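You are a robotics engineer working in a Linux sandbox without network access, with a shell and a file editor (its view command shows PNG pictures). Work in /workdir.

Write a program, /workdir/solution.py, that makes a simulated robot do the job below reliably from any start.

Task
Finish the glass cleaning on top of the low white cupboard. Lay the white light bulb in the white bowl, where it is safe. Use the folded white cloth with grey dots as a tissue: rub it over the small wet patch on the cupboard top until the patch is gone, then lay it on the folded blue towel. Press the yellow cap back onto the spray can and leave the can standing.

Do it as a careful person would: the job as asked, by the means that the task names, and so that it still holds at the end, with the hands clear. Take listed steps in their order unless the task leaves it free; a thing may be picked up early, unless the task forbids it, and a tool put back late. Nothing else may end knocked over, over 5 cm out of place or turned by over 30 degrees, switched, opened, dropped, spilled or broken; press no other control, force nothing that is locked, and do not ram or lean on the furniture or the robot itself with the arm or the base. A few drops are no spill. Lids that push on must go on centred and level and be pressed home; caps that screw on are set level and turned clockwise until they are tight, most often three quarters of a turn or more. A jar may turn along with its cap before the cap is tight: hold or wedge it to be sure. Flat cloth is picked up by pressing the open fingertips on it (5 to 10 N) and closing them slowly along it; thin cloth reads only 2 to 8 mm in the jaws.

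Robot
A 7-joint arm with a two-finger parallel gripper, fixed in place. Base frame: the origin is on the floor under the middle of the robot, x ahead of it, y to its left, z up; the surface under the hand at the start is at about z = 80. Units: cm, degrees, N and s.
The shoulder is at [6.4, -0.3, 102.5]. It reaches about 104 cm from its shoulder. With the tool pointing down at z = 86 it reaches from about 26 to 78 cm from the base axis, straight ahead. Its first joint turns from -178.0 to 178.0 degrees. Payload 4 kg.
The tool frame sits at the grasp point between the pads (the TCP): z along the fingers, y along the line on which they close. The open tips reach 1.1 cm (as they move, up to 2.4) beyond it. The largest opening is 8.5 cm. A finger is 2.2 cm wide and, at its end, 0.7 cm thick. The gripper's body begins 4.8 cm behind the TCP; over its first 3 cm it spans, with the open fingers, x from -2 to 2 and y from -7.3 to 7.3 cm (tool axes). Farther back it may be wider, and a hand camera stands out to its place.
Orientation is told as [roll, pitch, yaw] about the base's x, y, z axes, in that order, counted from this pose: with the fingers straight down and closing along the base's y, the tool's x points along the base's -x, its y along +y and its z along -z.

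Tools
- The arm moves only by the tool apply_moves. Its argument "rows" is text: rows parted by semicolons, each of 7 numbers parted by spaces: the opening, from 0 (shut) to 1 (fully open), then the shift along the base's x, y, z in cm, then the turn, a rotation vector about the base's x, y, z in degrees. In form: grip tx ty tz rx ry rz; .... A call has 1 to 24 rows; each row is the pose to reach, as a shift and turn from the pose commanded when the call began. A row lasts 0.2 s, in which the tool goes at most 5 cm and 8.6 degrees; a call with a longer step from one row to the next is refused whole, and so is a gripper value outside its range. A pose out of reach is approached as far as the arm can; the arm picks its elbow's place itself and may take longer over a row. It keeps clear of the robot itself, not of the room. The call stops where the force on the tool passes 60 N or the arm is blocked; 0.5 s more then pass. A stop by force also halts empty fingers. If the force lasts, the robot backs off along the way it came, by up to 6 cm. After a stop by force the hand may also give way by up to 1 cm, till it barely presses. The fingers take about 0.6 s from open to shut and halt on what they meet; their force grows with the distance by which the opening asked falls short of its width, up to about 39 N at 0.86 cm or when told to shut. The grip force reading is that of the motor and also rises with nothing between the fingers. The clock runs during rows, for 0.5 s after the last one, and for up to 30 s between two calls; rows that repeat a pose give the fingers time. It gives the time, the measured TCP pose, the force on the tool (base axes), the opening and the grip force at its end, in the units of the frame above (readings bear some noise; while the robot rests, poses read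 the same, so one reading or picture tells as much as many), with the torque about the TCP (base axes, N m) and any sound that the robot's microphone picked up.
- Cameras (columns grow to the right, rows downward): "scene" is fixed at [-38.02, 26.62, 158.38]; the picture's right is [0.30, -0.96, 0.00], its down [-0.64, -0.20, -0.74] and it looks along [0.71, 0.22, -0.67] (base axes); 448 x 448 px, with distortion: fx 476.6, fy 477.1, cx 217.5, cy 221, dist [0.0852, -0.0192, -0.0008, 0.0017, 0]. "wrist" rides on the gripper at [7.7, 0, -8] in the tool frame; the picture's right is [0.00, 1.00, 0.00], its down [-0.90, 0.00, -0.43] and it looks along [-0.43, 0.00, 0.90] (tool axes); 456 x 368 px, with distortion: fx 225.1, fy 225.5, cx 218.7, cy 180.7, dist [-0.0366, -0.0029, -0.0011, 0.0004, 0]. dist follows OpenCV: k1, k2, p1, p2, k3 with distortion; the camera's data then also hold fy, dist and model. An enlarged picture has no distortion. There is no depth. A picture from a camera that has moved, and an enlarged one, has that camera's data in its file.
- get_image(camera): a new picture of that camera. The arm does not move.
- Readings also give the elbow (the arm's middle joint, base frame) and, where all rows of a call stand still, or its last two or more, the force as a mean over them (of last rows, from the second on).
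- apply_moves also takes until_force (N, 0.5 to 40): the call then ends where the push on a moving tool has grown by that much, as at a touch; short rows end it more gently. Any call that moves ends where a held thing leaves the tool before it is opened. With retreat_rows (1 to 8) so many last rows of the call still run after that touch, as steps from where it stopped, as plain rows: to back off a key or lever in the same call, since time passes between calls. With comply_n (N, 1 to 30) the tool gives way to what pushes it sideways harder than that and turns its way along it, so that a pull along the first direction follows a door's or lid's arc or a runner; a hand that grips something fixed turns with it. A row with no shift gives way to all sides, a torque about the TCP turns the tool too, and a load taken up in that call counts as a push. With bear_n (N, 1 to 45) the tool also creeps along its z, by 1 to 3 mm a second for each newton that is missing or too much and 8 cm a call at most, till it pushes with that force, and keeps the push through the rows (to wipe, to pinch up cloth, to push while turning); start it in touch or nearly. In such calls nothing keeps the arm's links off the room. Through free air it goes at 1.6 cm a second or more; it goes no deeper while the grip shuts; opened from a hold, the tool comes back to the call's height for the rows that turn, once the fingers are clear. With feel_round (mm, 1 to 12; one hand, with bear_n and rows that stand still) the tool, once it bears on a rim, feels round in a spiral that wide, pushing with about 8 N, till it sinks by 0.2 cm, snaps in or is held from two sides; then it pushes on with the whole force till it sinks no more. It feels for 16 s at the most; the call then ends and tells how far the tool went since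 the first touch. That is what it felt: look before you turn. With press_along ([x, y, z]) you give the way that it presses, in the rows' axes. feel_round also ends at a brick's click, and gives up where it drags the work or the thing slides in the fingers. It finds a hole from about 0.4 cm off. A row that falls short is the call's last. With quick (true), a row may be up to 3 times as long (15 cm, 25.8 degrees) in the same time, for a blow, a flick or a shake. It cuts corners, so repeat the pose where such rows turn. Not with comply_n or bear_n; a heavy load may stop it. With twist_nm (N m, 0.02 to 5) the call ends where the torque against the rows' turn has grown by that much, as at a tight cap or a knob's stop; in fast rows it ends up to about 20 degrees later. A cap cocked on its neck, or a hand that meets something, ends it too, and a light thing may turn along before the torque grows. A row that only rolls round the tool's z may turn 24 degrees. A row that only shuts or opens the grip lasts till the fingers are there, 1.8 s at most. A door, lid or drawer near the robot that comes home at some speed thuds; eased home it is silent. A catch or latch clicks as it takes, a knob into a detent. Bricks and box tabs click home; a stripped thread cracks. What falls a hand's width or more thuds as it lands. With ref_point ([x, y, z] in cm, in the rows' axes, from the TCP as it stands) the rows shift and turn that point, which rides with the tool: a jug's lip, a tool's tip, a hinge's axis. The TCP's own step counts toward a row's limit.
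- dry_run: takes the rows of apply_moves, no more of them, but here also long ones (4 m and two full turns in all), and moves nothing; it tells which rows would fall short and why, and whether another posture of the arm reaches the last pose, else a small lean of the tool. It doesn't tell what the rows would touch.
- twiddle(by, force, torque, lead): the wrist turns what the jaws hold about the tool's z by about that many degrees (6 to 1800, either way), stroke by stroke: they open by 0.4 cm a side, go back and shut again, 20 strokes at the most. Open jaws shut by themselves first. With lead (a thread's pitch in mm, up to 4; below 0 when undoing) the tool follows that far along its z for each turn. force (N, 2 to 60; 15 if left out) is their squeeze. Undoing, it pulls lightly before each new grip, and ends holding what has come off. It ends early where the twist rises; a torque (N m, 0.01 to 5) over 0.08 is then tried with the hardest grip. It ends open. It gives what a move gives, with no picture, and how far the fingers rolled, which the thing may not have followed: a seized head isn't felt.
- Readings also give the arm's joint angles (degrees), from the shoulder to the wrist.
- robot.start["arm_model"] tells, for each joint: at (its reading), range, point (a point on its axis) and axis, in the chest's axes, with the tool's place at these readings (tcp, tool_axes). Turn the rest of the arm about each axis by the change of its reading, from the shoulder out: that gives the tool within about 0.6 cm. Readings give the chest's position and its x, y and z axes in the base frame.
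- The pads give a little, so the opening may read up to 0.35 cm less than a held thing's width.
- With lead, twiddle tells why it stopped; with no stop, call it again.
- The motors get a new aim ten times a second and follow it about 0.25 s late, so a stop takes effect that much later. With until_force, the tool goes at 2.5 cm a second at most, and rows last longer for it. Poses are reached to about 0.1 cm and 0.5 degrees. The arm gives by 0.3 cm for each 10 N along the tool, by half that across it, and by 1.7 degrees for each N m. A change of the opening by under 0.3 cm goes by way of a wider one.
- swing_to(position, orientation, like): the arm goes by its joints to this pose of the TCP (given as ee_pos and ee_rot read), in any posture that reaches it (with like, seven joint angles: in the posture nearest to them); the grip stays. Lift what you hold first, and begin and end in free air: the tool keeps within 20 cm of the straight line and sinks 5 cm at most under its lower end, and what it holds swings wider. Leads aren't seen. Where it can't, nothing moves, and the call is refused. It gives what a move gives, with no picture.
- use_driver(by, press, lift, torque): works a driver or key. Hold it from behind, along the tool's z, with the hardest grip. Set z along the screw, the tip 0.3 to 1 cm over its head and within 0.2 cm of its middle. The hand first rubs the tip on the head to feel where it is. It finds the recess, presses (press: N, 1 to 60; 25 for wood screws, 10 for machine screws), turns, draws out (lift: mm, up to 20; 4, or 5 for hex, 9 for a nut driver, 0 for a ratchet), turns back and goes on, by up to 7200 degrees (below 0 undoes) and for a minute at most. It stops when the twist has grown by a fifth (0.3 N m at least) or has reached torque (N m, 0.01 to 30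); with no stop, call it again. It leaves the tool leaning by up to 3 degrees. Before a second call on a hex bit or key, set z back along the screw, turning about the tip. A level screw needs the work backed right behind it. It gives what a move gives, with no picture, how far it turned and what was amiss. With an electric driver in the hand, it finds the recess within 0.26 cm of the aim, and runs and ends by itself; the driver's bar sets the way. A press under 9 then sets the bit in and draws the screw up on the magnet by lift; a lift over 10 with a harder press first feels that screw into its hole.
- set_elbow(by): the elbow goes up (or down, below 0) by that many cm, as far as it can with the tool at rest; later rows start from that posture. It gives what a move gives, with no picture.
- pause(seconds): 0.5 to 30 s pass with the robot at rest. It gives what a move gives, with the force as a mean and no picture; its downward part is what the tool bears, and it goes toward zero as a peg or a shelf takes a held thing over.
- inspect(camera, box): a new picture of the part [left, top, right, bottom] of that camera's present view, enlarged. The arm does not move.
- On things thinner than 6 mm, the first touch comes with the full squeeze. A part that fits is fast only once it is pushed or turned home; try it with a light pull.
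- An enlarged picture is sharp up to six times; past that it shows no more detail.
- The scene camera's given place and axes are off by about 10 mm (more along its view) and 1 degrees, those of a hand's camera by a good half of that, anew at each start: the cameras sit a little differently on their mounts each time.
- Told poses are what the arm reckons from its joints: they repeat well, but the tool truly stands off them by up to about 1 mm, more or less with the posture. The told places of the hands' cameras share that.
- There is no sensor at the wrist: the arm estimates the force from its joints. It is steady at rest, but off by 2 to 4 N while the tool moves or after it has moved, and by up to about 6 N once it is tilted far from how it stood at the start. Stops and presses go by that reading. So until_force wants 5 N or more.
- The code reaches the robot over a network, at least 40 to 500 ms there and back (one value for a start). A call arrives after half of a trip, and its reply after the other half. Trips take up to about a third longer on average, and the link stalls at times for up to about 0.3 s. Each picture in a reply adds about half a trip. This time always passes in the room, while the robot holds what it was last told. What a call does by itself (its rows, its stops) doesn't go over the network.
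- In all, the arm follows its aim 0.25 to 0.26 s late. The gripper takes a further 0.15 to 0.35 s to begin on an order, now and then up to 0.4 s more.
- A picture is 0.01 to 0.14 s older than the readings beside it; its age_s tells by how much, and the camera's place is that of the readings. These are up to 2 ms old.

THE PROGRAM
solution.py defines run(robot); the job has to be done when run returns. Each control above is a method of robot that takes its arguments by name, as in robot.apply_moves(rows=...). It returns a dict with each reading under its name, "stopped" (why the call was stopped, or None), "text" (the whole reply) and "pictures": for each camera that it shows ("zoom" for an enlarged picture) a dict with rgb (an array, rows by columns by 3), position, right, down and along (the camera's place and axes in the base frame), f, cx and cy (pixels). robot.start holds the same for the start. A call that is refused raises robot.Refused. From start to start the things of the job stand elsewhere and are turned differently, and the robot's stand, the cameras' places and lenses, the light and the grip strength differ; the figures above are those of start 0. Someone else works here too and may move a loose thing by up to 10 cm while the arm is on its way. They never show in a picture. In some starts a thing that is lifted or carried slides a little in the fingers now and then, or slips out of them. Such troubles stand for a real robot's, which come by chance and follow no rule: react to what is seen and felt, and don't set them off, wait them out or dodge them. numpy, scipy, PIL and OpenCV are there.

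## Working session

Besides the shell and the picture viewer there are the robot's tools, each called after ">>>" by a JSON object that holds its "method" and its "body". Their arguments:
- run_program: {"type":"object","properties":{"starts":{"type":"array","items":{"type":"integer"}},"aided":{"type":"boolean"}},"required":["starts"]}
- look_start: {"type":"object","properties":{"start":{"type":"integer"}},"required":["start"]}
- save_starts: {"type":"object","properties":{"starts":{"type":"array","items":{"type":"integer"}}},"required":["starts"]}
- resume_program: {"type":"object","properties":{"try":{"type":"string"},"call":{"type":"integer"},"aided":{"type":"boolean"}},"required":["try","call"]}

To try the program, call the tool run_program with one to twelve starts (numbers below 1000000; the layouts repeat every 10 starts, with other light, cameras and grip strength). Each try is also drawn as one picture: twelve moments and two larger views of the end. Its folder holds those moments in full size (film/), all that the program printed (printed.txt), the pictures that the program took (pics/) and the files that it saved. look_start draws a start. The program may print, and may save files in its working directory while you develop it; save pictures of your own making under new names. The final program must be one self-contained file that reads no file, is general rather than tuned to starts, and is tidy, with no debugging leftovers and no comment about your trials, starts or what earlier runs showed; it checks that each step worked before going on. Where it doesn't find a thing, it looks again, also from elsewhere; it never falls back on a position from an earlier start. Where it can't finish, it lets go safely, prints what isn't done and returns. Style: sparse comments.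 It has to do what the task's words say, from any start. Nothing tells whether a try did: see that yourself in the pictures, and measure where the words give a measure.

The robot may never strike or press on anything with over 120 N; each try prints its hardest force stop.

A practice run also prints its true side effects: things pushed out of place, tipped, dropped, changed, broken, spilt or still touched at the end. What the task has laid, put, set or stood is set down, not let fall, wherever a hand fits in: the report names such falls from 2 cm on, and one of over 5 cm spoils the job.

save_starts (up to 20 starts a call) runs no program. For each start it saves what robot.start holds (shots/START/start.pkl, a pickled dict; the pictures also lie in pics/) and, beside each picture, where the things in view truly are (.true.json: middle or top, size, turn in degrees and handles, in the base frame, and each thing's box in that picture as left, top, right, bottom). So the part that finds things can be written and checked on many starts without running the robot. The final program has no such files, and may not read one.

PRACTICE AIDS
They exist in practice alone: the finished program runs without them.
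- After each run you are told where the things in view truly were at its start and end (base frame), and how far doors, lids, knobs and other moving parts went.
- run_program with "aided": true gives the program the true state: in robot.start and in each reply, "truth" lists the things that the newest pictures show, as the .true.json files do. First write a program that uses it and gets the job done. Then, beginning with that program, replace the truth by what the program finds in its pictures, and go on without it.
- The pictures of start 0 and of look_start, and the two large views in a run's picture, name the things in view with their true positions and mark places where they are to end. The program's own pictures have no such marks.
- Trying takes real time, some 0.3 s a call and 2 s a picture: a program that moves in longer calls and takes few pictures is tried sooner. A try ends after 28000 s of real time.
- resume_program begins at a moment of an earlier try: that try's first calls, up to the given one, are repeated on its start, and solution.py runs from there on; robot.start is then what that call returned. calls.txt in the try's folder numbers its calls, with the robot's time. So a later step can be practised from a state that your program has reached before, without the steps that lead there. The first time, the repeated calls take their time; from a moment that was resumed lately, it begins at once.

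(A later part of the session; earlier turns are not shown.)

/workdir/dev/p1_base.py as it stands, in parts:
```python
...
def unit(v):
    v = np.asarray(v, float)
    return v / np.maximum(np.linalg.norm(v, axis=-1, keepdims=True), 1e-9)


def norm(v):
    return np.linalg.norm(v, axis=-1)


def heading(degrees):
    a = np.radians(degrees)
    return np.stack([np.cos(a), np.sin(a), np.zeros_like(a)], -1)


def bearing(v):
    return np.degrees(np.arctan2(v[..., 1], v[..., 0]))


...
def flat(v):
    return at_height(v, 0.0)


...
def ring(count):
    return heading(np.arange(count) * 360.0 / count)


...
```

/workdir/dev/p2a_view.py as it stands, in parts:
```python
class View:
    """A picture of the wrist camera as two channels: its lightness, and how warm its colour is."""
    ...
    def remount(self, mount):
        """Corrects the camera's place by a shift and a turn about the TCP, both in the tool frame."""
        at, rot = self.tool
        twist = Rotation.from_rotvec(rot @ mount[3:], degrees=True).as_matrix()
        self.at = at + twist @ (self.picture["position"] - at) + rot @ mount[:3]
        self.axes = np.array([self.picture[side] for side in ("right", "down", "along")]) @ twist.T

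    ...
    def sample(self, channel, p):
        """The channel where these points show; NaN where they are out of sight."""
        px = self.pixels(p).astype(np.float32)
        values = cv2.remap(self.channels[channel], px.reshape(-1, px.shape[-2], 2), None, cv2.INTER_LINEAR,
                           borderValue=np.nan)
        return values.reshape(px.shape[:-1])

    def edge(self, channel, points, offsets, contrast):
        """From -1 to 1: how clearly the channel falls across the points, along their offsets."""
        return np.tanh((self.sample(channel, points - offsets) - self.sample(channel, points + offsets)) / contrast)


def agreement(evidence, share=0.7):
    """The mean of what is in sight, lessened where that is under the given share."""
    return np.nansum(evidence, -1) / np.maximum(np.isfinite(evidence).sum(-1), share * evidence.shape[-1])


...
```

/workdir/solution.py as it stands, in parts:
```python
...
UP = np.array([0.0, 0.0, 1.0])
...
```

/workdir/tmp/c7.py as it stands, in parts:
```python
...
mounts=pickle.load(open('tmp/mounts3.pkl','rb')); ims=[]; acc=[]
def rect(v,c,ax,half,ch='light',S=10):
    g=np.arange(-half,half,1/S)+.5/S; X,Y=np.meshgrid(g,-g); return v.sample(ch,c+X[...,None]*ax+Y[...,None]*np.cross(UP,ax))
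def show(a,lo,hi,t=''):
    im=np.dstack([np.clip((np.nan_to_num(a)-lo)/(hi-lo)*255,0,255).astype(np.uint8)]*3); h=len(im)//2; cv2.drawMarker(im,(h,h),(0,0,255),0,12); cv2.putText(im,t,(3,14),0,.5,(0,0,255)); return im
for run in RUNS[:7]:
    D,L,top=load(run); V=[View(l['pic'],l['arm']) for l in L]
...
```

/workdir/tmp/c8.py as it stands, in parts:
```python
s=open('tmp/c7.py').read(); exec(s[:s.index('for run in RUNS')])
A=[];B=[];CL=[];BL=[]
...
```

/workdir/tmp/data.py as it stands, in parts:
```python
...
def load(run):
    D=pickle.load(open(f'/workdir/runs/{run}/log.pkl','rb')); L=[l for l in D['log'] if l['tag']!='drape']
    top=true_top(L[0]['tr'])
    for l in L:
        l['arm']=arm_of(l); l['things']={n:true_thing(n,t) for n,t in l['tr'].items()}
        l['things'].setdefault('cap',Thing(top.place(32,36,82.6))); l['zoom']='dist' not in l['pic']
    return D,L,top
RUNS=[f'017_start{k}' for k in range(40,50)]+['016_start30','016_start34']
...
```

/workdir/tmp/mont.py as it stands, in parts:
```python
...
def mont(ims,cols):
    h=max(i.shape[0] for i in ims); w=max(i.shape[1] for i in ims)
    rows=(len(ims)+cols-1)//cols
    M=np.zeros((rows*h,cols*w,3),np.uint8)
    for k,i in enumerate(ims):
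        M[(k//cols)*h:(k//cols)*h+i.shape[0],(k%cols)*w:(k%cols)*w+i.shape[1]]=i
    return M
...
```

View /workdir/tmp/a.png

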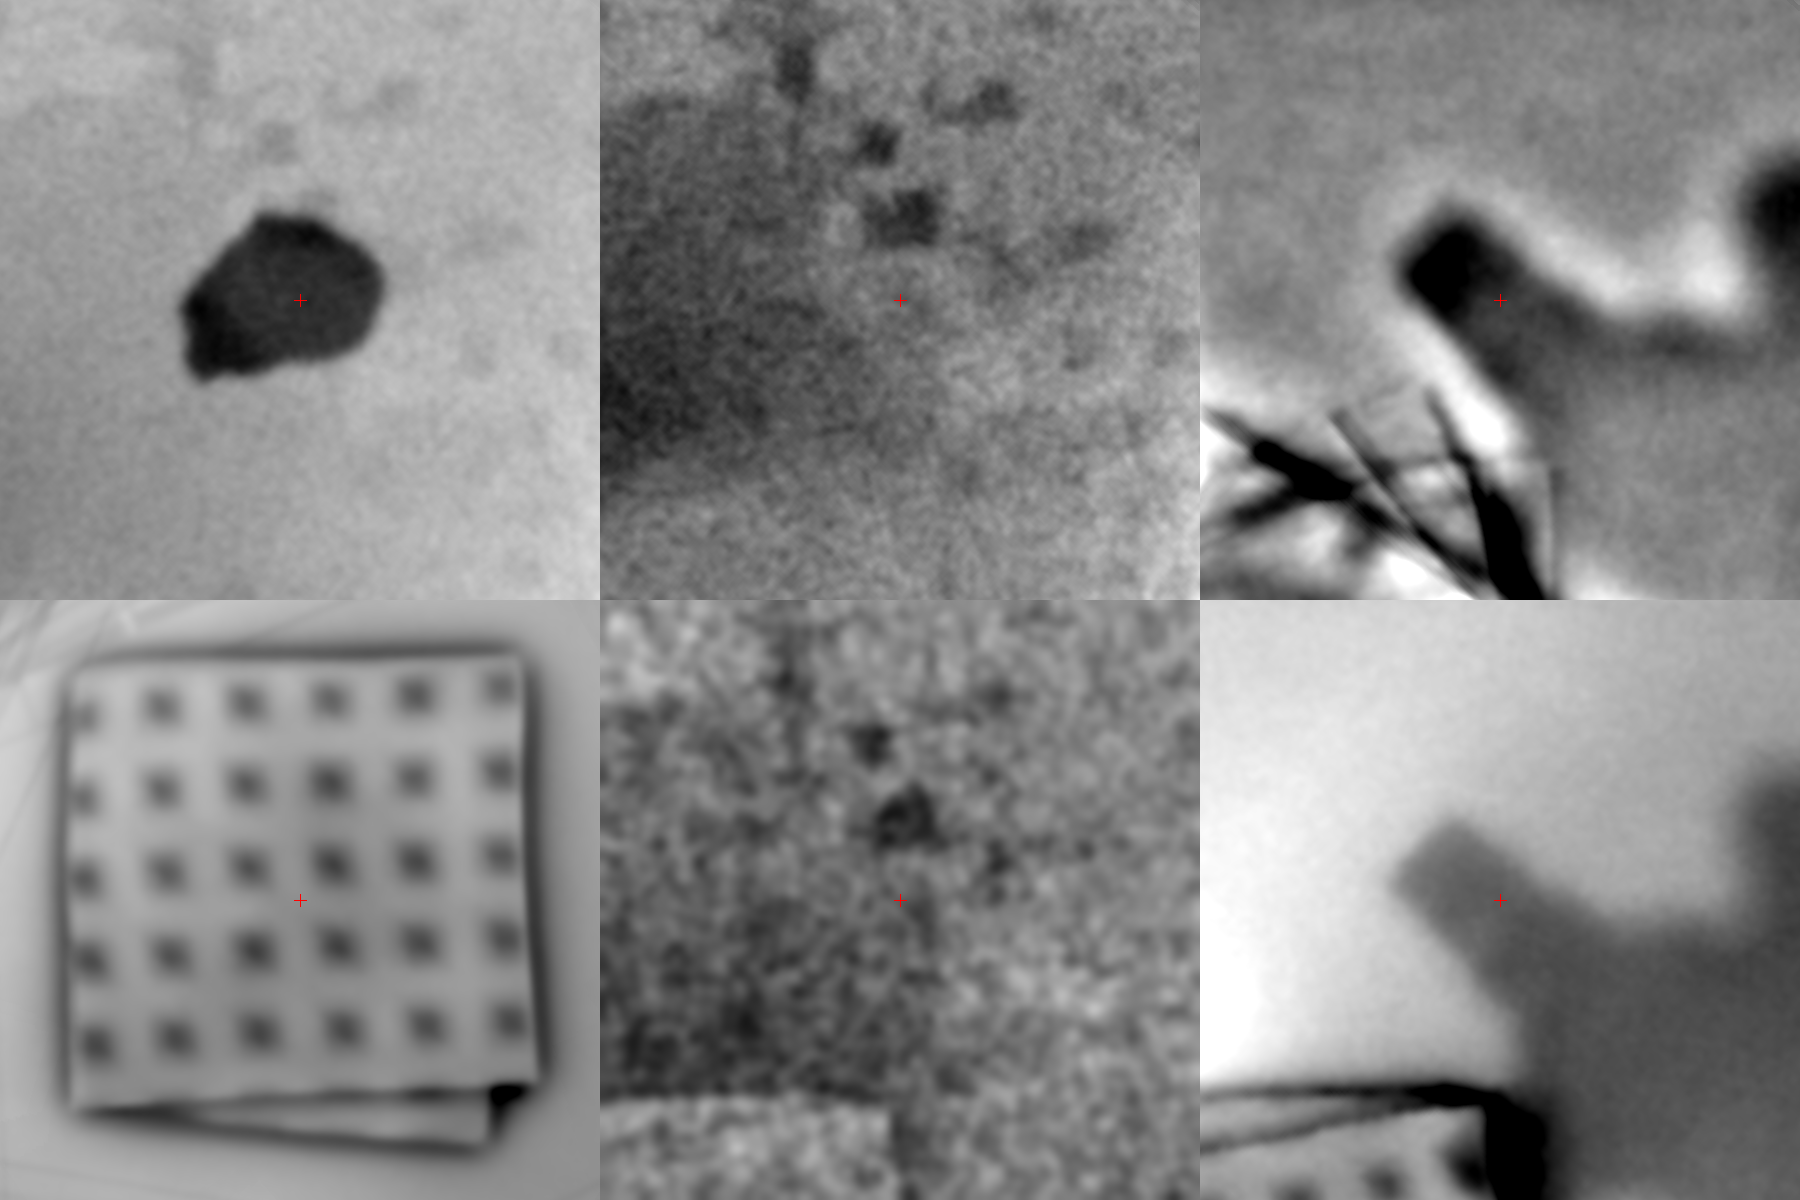

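```bash
cd /workdir && cat > tmp/c9.py <<'E'
s=open('tmp/c7.py').read(); exec(s[:s.index('for run in RUNS')])
from scipy.optimize import minimize
R=ring(36); ims=[]; prof=[]; VV=[]
for run in RUNS:
    D,L,top=load(run)
    l=[l for l in L if l['tag']=='can_zoom'][0]; v=View(l['pic'],l['arm']); v.remount(mounts[run]); c=l['things']['can'].at; VV.append((v,c))
    ax=np.cross(unit(flat(c-v.at)),UP)
    if len(ims)<10: ims.append(show(rect(v,c+18.3*UP,ax,4,S=45),0,1.3,run[-2:]+' %.1f %.1f'%(norm(flat(c-v.at)),v.at[2]-98.3)))
    out=[]
    for r0,h,sg in ((1.2,18.3,-1),(2.75,16.4,-1)):
        f=lambda x:-agreement(sg*v.edge('light',c+[x[0],x[1],h]+x[2]*R,0.06*R,0.4))
        x=minimize(f,[0,0,r0],method='Nelder-Mead',options=dict(initial_simplex=np.array([0,0,r0])+np.vstack([np.zeros(3),np.eye(3)*.1]))); out+=[x.x[:2]@ax[:2],x.x[:2]@unit(flat(c-v.at))[:2],x.x[2],-x.fun]
    print(run,np.array(out))
    rr=np.arange(0,2,.1); prof.append(np.nanmean(v.sample('light',c+18.3*UP+out[0]*ax+out[1]*unit(flat(c-v.at))+rr[:,None,None]*R),1))
print(np.array(prof))
# side profile of warm on the near side, from the survey views
P=[]
for run in RUNS:
    D,L,top=load(run)
    for l in L[:3]:
        v=View(l['pic'],l['arm']); v.remount(mounts[run]); c=l['things']['can'].at; n=heading(bearing(v.at-c)+np.arange(-50,51,10.))
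        zz=np.arange(-1,20,.5); P.append(v.sample('warm',c+zz[:,None,None]*UP+2.8*n).mean(1))
print(np.stack([zz,np.nanmean(P,0),np.nanstd(P,0)]))
cv2.imwrite('tmp/a.png',mont(ims,5))
E
python3 tmp/c9.py
```

```text
017_start40 [ 0.    0.04  1.32  0.81 -0.   -0.06  2.74  0.28]
017_start41 [ 0.24 -0.06  0.89  0.15 -0.25  0.03  2.7   0.27]
017_start42 [-0.14  0.11  1.18  0.2   0.01  0.09  2.73  0.3 ]
017_start43 [-0.02  0.02  1.32  0.77 -0.05 -0.01  2.67  0.27]
017_start44 [-0.06 -0.02  1.17  0.14  0.1  -0.09  2.71  0.24]
017_start45 [ 0.07  0.06  1.32  0.74  0.11 -0.04  2.76  0.25]
017_start46 [0.02 0.06 1.33 0.83 0.13 0.01 2.83 0.23]
017_start47 [0.01 0.03 1.33 0.82 0.12 0.01 2.82 0.22]
017_start48 [-0.01 -0.02  1.32  0.77 -0.02 -0.04  2.66  0.23]
017_start49 [ 0.08  0.01  1.32  0.77  0.09 -0.11  2.71  0.27]
016_start30 [-0.05  0.02  1.32  0.8  -0.04 -0.08  2.74  0.26]
016_start34 [0.03 0.05 1.33 0.82 0.24 0.01 2.9  0.22]
[[1.06 1.06 1.06 1.06 1.07 1.05 1.01 0.95 0.87 0.73 0.66 0.59 0.38 0.44 0.82 0.81 0.81 0.64 0.62 0.63]
 [0.86 0.88 0.88 0.87 0.81 0.76 0.74 0.72 0.65 0.71 0.76 0.77 0.75 0.72 0.69 0.64 0.61 0.61 0.65 0.69]
 [1.04 1.04 1.04 1.04 1.   0.92 0.82 0.74 0.71 0.67 0.61 0.51 0.61 0.64 0.6  0.64 0.68 0.66 0.64 0.63]
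 [1.05 1.06 1.06 1.06 1.05 1.02 0.97 0.91 0.85 0.74 0.68 0.62 0.41 0.48 0.81 0.8  0.8  0.64 0.63 0.65]
 [1.07 1.07 1.07 1.05 0.99 0.93 0.87 0.8  0.76 0.74 0.69 0.63 0.69 0.7  0.65 0.67 0.68 0.66 0.65 0.66]
 [0.96 0.95 0.95 0.94 0.94 0.93 0.91 0.86 0.79 0.76 0.72 0.67 0.45 0.48 0.79 0.78 0.77 0.65 0.63 0.64]
 [1.   0.99 0.97 0.96 0.95 0.94 0.91 0.86 0.8  0.7  0.64 0.6  0.38 0.39 0.79 0.77 0.77 0.64 0.62 0.63]
 [0.89 0.89 0.9  0.91 0.91 0.91 0.91 0.86 0.82 0.74 0.68 0.61 0.41 0.43 0.82 0.8  0.79 0.66 0.65 0.66]
 [1.06 1.06 1.06 1.05 1.03 0.99 0.94 0.88 0.8  0.77 0.75 0.7  0.48 0.48 0.82 0.79 0.78 0.64 0.63 0.65]
 [0.93 0.93 0.92 0.92 0.92 0.91 0.9  0.87 0.8  0.71 0.63 0.55 0.37 0.49 0.79 0.78 0.76 0.64 0.61 0.62]
 [1.07 1.08 1.07 1.07 1.07 1.04 1.   0.94 0.87 0.74 0.68 0.62 0.4  0.46 0.83 0.82 0.81 0.65 0.62 0.64]
 [1.03 1.03 1.01 0.99 0.98 0.96 0.93 0.88 0.84 0.75 0.71 0.66 0.43 0.4  0.8  0.77 0.78 0.64 0.63 0.64]]
[[-1.   -0.5   0.    0.5   1.    1.5   2.    2.5   3.    3.5   4.    4.5   5.    5.5   6.    6.5   7.    7.5   8.    8.5   9.    9.5  10.   10.5  11.   11.5  12.   12.5  13.   13.5  14.   14.5
  15.   15.5  16.   16.5  17.   17.5  18.   18.5  19.   19.5 ]
 [ 0.05  0.07  0.12  0.2   0.31  0.38  0.39  0.34  0.28  0.25  0.23  0.23  0.21  0.19  0.15  0.11  0.08  0.06  0.04  0.04  0.03  0.03  0.04  0.04  0.05  0.05  0.06  0.05  0.04  0.04  0.04  0.06
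   0.07  0.17  0.36  0.32  0.12  0.03  0.01  0.    0.    0.  ]
 [ 0.03  0.05  0.06  0.07  0.1   0.12  0.11  0.11  0.13  0.14  0.15  0.15  0.14  0.13  0.11  0.07  0.05  0.03  0.02  0.01  0.01  0.01  0.01  0.02  0.03  0.03  0.03  0.03  0.01  0.01  0.02  0.03
   0.03  0.08  0.1   0.1   0.08  0.03  0.02  0.01  0.01  0.01]]
```

View /workdir/tmp/a.png

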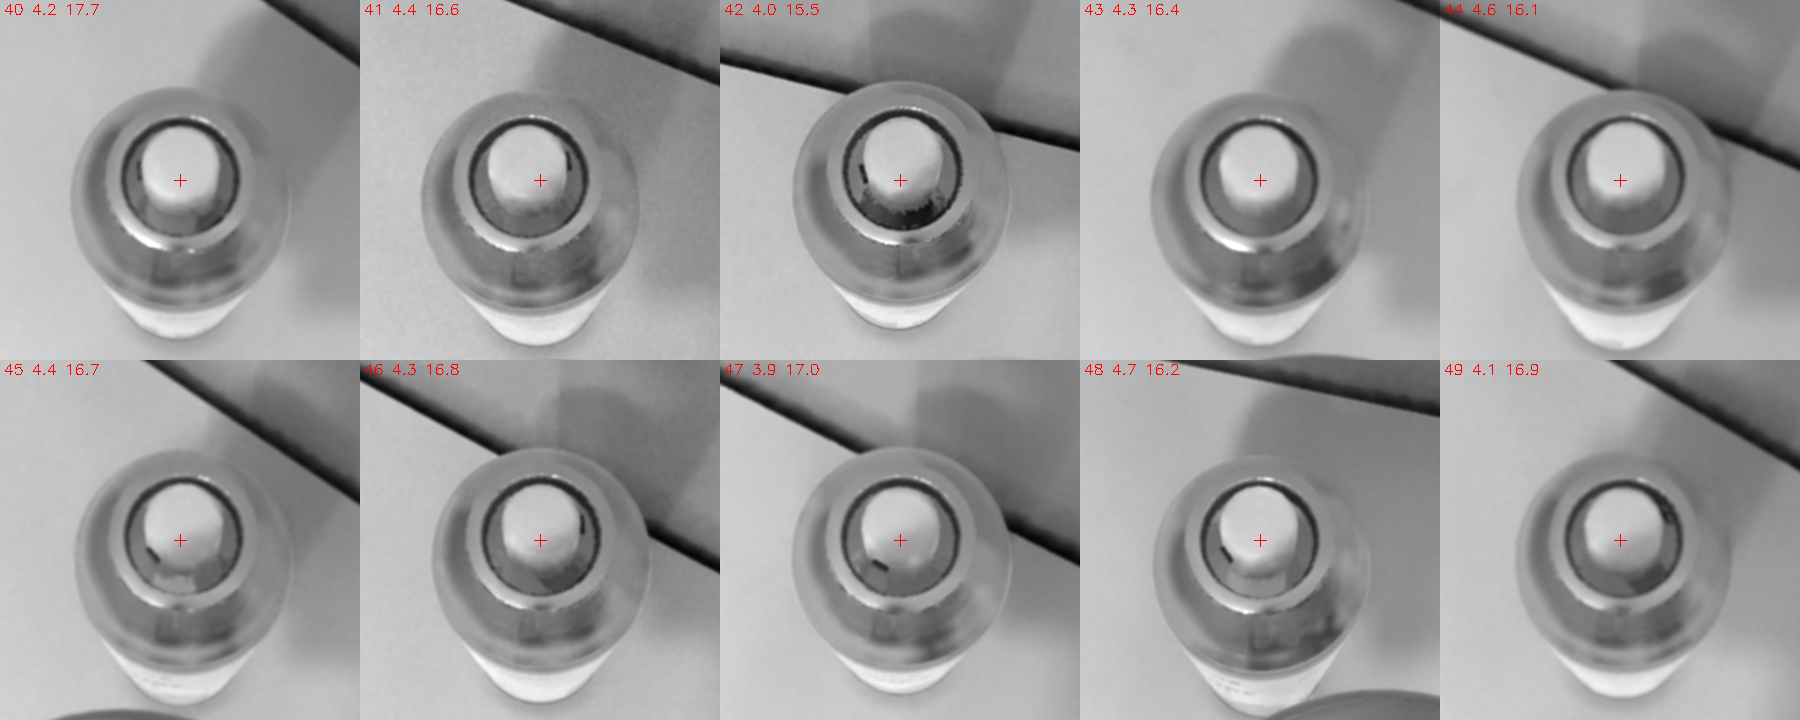

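```bash
cd /workdir && ls -la . dev tmp | head -120 && cat dev/p1_base.py
```

```text
.:
total 84
drwxr-xr-x  8 agent agent  4096 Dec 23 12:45 .
drwxr-xr-x 22 root  root   4096 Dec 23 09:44 ..
-rw-r--r--  1 agent agent    92 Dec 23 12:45 build_aided.sh
drwxr-xr-x  2 agent agent  4096 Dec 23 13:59 dev
drwxr-xr-x  2 agent agent  4096 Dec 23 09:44 pics
drwxr-xr-x 31 agent agent  4096 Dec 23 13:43 runs
drwxr-xr-x 22 agent agent  4096 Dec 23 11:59 shots
-rw-r--r--  1 agent agent 42727 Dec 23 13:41 solution.py
drwxr-xr-x  3 agent agent  4096 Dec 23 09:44 start0
drwxr-xr-x  2 agent agent  4096 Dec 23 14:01 tmp

dev:
total 148
drwxr-xr-x 2 agent agent  4096 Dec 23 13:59 .
drwxr-xr-x 8 agent agent  4096 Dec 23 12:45 ..
-rw-r--r-- 1 agent agent  2448 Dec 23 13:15 aided.py
-rw-r--r-- 1 agent agent  2182 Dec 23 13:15 aided_job.py
-rw-r--r-- 1 agent agent  4002 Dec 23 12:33 core0.py
-rw-r--r-- 1 agent agent  1222 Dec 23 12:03 e1.py
-rw-r--r-- 1 agent agent   565 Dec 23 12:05 e2.py
-rw-r--r-- 1 agent agent  1105 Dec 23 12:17 e3.py
-rw-r--r-- 1 agent agent  2021 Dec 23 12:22 e4.py
-rw-r--r-- 1 agent agent   561 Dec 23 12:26 e5.py
-rw-r--r-- 1 agent agent  1460 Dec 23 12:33 e6.py
-rw-r--r-- 1 agent agent  1035 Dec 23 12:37 e7.py
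-rw-r--r-- 1 agent agent  1069 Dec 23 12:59 e8.py
-rw-r--r-- 1 agent agent  6075 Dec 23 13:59 p1_base.py
-rw-r--r-- 1 agent agent  3631 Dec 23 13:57 p2a_view.py
-rw-r--r-- 1 agent agent  1143 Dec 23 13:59 p2b_mount.py
-rw-r--r-- 1 agent agent 10168 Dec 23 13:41 p3_plan.py
-rw-r--r-- 1 agent agent 22320 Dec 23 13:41 p4_job.py
-rw-r--r-- 1 agent agent 42727 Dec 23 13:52 solution_aided_017.py

tmp:
total 15032
drwxr-xr-x 2 agent agent    4096 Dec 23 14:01 .
drwxr-xr-x 8 agent agent    4096 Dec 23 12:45 ..
-rw-r--r-- 1 agent agent  938433 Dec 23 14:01 a.png
-rw-r--r-- 1 agent agent 2940703 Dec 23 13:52 b.png
-rw-r--r-- 1 agent agent    1416 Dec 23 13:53 c1.py
-rw-r--r-- 1 agent agent    1951 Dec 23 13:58 c2.py
-rw-r--r-- 1 agent agent     956 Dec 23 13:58 c3.py
-rw-r--r-- 1 agent agent     995 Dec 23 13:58 c4.py
-rw-r--r-- 1 agent agent     450 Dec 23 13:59 c5.py
-rw-r--r-- 1 agent agent     704 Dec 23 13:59 c6.py
-rw-r--r-- 1 agent agent    1505 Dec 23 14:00 c7.py
-rw-r--r-- 1 agent agent    1239 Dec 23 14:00 c8.py
-rw-r--r-- 1 agent agent    1467 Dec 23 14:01 c9.py
-rw-r--r-- 1 agent agent    1071 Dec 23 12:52 calls.py
-rw-r--r-- 1 agent agent 1440164 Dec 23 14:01 clothmean.pkl
-rw-r--r-- 1 agent agent    1281 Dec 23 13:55 data.py
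-rw-r--r-- 1 agent agent    1060 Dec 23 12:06 hand.py
-rw-r--r-- 1 agent agent     657 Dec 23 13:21 kin.py
-rw-r--r-- 1 agent agent 2589900 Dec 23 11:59 m_scene_0.png
-rw-r--r-- 1 agent agent 2644832 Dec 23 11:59 m_scene_10.png
-rw-r--r-- 1 agent agent 2349395 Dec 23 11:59 m_wrist_0.png
-rw-r--r-- 1 agent agent 2355368 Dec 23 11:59 m_wrist_10.png
-rw-r--r-- 1 agent agent    1332 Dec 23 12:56 mast.py
-rw-r--r-- 1 agent agent     766 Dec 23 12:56 mast2.py
-rw-r--r-- 1 agent agent     741 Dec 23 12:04 ml.py
-rw-r--r-- 1 agent agent     726 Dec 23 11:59 mont.py
-rw-r--r-- 1 agent agent    1226 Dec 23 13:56 mounts.pkl
-rw-r--r-- 1 agent agent    1226 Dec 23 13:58 mounts2.pkl
-rw-r--r-- 1 agent agent    1226 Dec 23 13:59 mounts3.pkl
-rw-r--r-- 1 agent agent    1502 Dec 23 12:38 prof.py
-rw-r--r-- 1 agent agent    1104 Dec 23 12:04 rect.py
-rw-r--r-- 1 agent agent    2046 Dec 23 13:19 t2.py
-rw-r--r-- 1 agent agent    1801 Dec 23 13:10 t3.py
-rw-r--r-- 1 agent agent    1631 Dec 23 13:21 t4.py
-rw-r--r-- 1 agent agent    2747 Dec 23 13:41 t5.py
-rw-r--r-- 1 agent agent    1641 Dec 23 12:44 t_plan.py
"""Finish the glass cleaning: bulb into the bowl, wipe the patch, cloth onto the towel, cap onto the can.

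Lengths are in cm, angles in degrees, positions in the robot's base frame.
"""
import copy
import heapq
import itertools
import re

import cv2
import numpy as np
from scipy import ndimage
from scipy.optimize import least_squares
from scipy.spatial.transform import Rotation

UP = np.array([0.0, 0.0, 1.0])
TOOL_DOWN = np.diag([-1.0, 1.0, -1.0])
CAMERA_AT = np.array([7.7, 0.0, -8.0])
OPEN, HIGH = 8.5, 112.0
WRIST_DOWN, WRIST_LEVEL = (0.0, 60.0, 0.0), (85.0, -75.0, 60.0)
# The outline of an open finger as the camera sees it: from, to, outward normal, number of points.
FINGER_EDGES = [((1.0, 4.55, 0.84), (1.0, 4.9, 0.84), (0, 0, 1), 8),
                ((0.7, 4.365, 1.0), (-0.6, 4.365, 1.0), (0, -1, 0), 8),
                ((-1.1, 4.385, 0.4), (-1.1, 4.385, -2.3), (0, -1, 0), 12),
                ((0.8, 5.71, -0.6), (0.8, 5.71, -2.5), (0, 1, 0), 10),
                ((1.1, 5.07, 0.8), (1.1, 5.07, 0.4), (0, 1, 0), 3)]
MAST, MAST_HEAD = np.array([-7.0, 17.5, 0.0]), np.array([-4.0, 17.5, 153.0])

# Sizes of the things. Profiles are (distance along the axis, radius).
TOP_Z, TOP_DEPTH, TOP_LENGTH, DOOR = 80.0, 42.0, 80.0, 2.0
GLOBE, BULB_SLOPE = 2.9, 14.0
BULB = np.array([(3.15, 0.0), (2.75, 1.15), (2.0, 2.15), (1.0, 2.76), (0.0, 2.9), (-1.0, 2.82), (-1.7, 2.6),
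                 (-2.8, 2.1), (-4.0, 1.7), (-5.0, 1.5), (-5.3, 1.3), (-7.1, 1.3), (-7.6, 0.0)])
BOWL = np.array([(1.1, 0.0), (1.15, 3.5), (2.2, 5.7), (3.7, 7.2), (5.6, 8.4), (8.0, 9.0)])
BOWL_RADIUS, BOWL_HEIGHT = 9.5, 8.0
CAN_RADIUS, CAN_HEIGHT, CAN_BAND, CAN_SEAT = 2.8, 19.5, (15.7, 16.35), 16.4
CAP_RADIUS, CAP_HEIGHT = 2.85, 5.2
CLOTH_HALF, CLOTH_THICK, CLOTH_HANG, CLOTH_GAP, DRAPE = 8.2, 2.0, 14.0, 7.0, 13.0
TOWEL_HALF, TOWEL_HEIGHT = np.array([12.0, 9.0]), 5.6


class Failure(Exception):
    pass


def unit(v):
    v = np.asarray(v, float)
    return v / np.maximum(np.linalg.norm(v, axis=-1, keepdims=True), 1e-9)


def norm(v):
    return np.linalg.norm(v, axis=-1)


def heading(degrees):
    a = np.radians(degrees)
    return np.stack([np.cos(a), np.sin(a), np.zeros_like(a)], -1)


def bearing(v):
    return np.degrees(np.arctan2(v[..., 1], v[..., 0]))


def angle(a, b):
    return np.degrees(np.arccos(np.clip((unit(a) * unit(b)).sum(-1), -1, 1)))


def at_height(p, z):
    p = np.array(p, float)
    p[..., 2] = z
    return p


def flat(v):
    return at_height(v, 0.0)


def turn(axis, degrees):
    return Rotation.from_rotvec(np.asarray(axis) * np.radians(np.asarray(degrees))[..., None]).as_matrix()


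def leaning(toward, tilt, spin=0.0):
    """Tool axes with the fingers tilted from the vertical toward a bearing, the camera on that side."""
    toward, tilt, spin = np.broadcast_arrays(toward, tilt, spin)
    return turn(heading(toward - 90.0), tilt) @ turn(UP, toward + 180.0 + spin) @ TOOL_DOWN


def grid(*axes):
    return np.array(list(itertools.product(*axes)), float).T


def between(start, goal, fractions):
    (p, rot), (q, end) = start, goal
    f = np.asarray(fractions, float)[:, None]
    swing = Rotation.from_matrix(end @ rot.T).as_rotvec()
    return p + f * (q - p), Rotation.from_rotvec(f * swing).as_matrix() @ rot


def angle_between(rot, other):
    return np.degrees(Rotation.from_matrix(rot @ other.T).magnitude())


def trace(poses, step, degrees):
    """Evenly spaced poses along the straight legs between the given ones, without the first."""
    legs = []
    for a, b in zip(poses, poses[1:]):
        n = max(1, int(np.ceil(max(norm(b[0] - a[0]) / step, angle_between(a[1], b[1]) / degrees))))
        legs.append(between(a, b, np.arange(1, n + 1) / n))
    return np.concatenate([leg[0] for leg in legs]), np.concatenate([leg[1] for leg in legs])


def cross_axes(axis):
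    helper = np.where(np.abs(axis[..., 2:]) < 0.9, UP, [1.0, 0.0, 0.0])
    first = unit(np.cross(helper, axis))
    return first, np.cross(axis, first)


def ring(count):
    return heading(np.arange(count) * 360.0 / count)


def square(half, per_side):
    along = np.linspace(-half, half, per_side + 1)[:-1]
    side = np.stack([along, np.full(per_side, -half), np.zeros(per_side)], -1)
    return np.concatenate([side @ turn(UP, 90.0 * k).T for k in range(4)])


def askew(degrees):
    """The smallest turn that does the same to a square."""
    return (degrees + 45.0) % 90.0 - 45.0


def lifts(*heights):
    return [(height * UP, 0.0) for height in heights]


def revolved(centre, axis, profile, count=10):
    a, b = cross_axes(axis)
    round_ = ring(count)[:, :2] @ np.array([a, b])
    return np.concatenate([centre + s * axis + r * round_ for s, r in profile])


def finger_reach(width):
    """How far the fingertips stand beyond the TCP at this opening."""
    return -3.3 + np.sqrt(5.7 ** 2 - (width / 2 - 0.6) ** 2)


def finger_boxes(width):
    y, tip = width / 2, finger_reach(width)
    return [((-1.1, 1.1), (y, y + 0.7), (tip - 3.8, tip)),
            ((-0.8, 0.8), (y + 0.7, y + 1.3), (tip - 3.8, tip - 0.7)),
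            ((-1.7, 1.7), (y, y + 1.9), (tip - 5.2, tip - 3.8)),
            ((-1.9, 1.9), (min(y, 1.0), y + 3.05), (tip - 6.5, tip - 4.7))]


def hand_points(width):
    """Points on the outside of the gripper, its camera and the wrist, in the tool frame."""
    boxes = finger_boxes(width)
    boxes[3] = (boxes[3][0], (width / 2 + 0.5, boxes[3][1][1]), boxes[3][2])
    boxes += [((-2.0, 2.0), (0.0, 4.0), (-10.0, -4.8)),
              ((-1.0, 1.0), (4.0, max(6.3, width / 2 + 3.0)), (-9.8, -6.0)),
              ((6.2, 9.7), (0.0, 1.5), (-11.8, -8.0)),
              ((3.5, 7.6), (0.0, 4.7), (-16.5, -13.2)),
              ((-5.5, -3.2), (0.0, 2.0), (-12.0, -8.2))]
    points = []
    for box in boxes:
        sides = [np.linspace(lo, hi, int(np.ceil((hi - lo) / 2.3)) + 1) for lo, hi in box]
        half = grid(*sides).T
        points += [half, half * [1, -1, 1]]
    wrist = [(-z, 3.9 if z < 22 else 5.0) for z in np.arange(10.0, 36.0, 2.5)]
    return np.concatenate(points + [revolved(np.zeros(3), UP, wrist, 12)])
```

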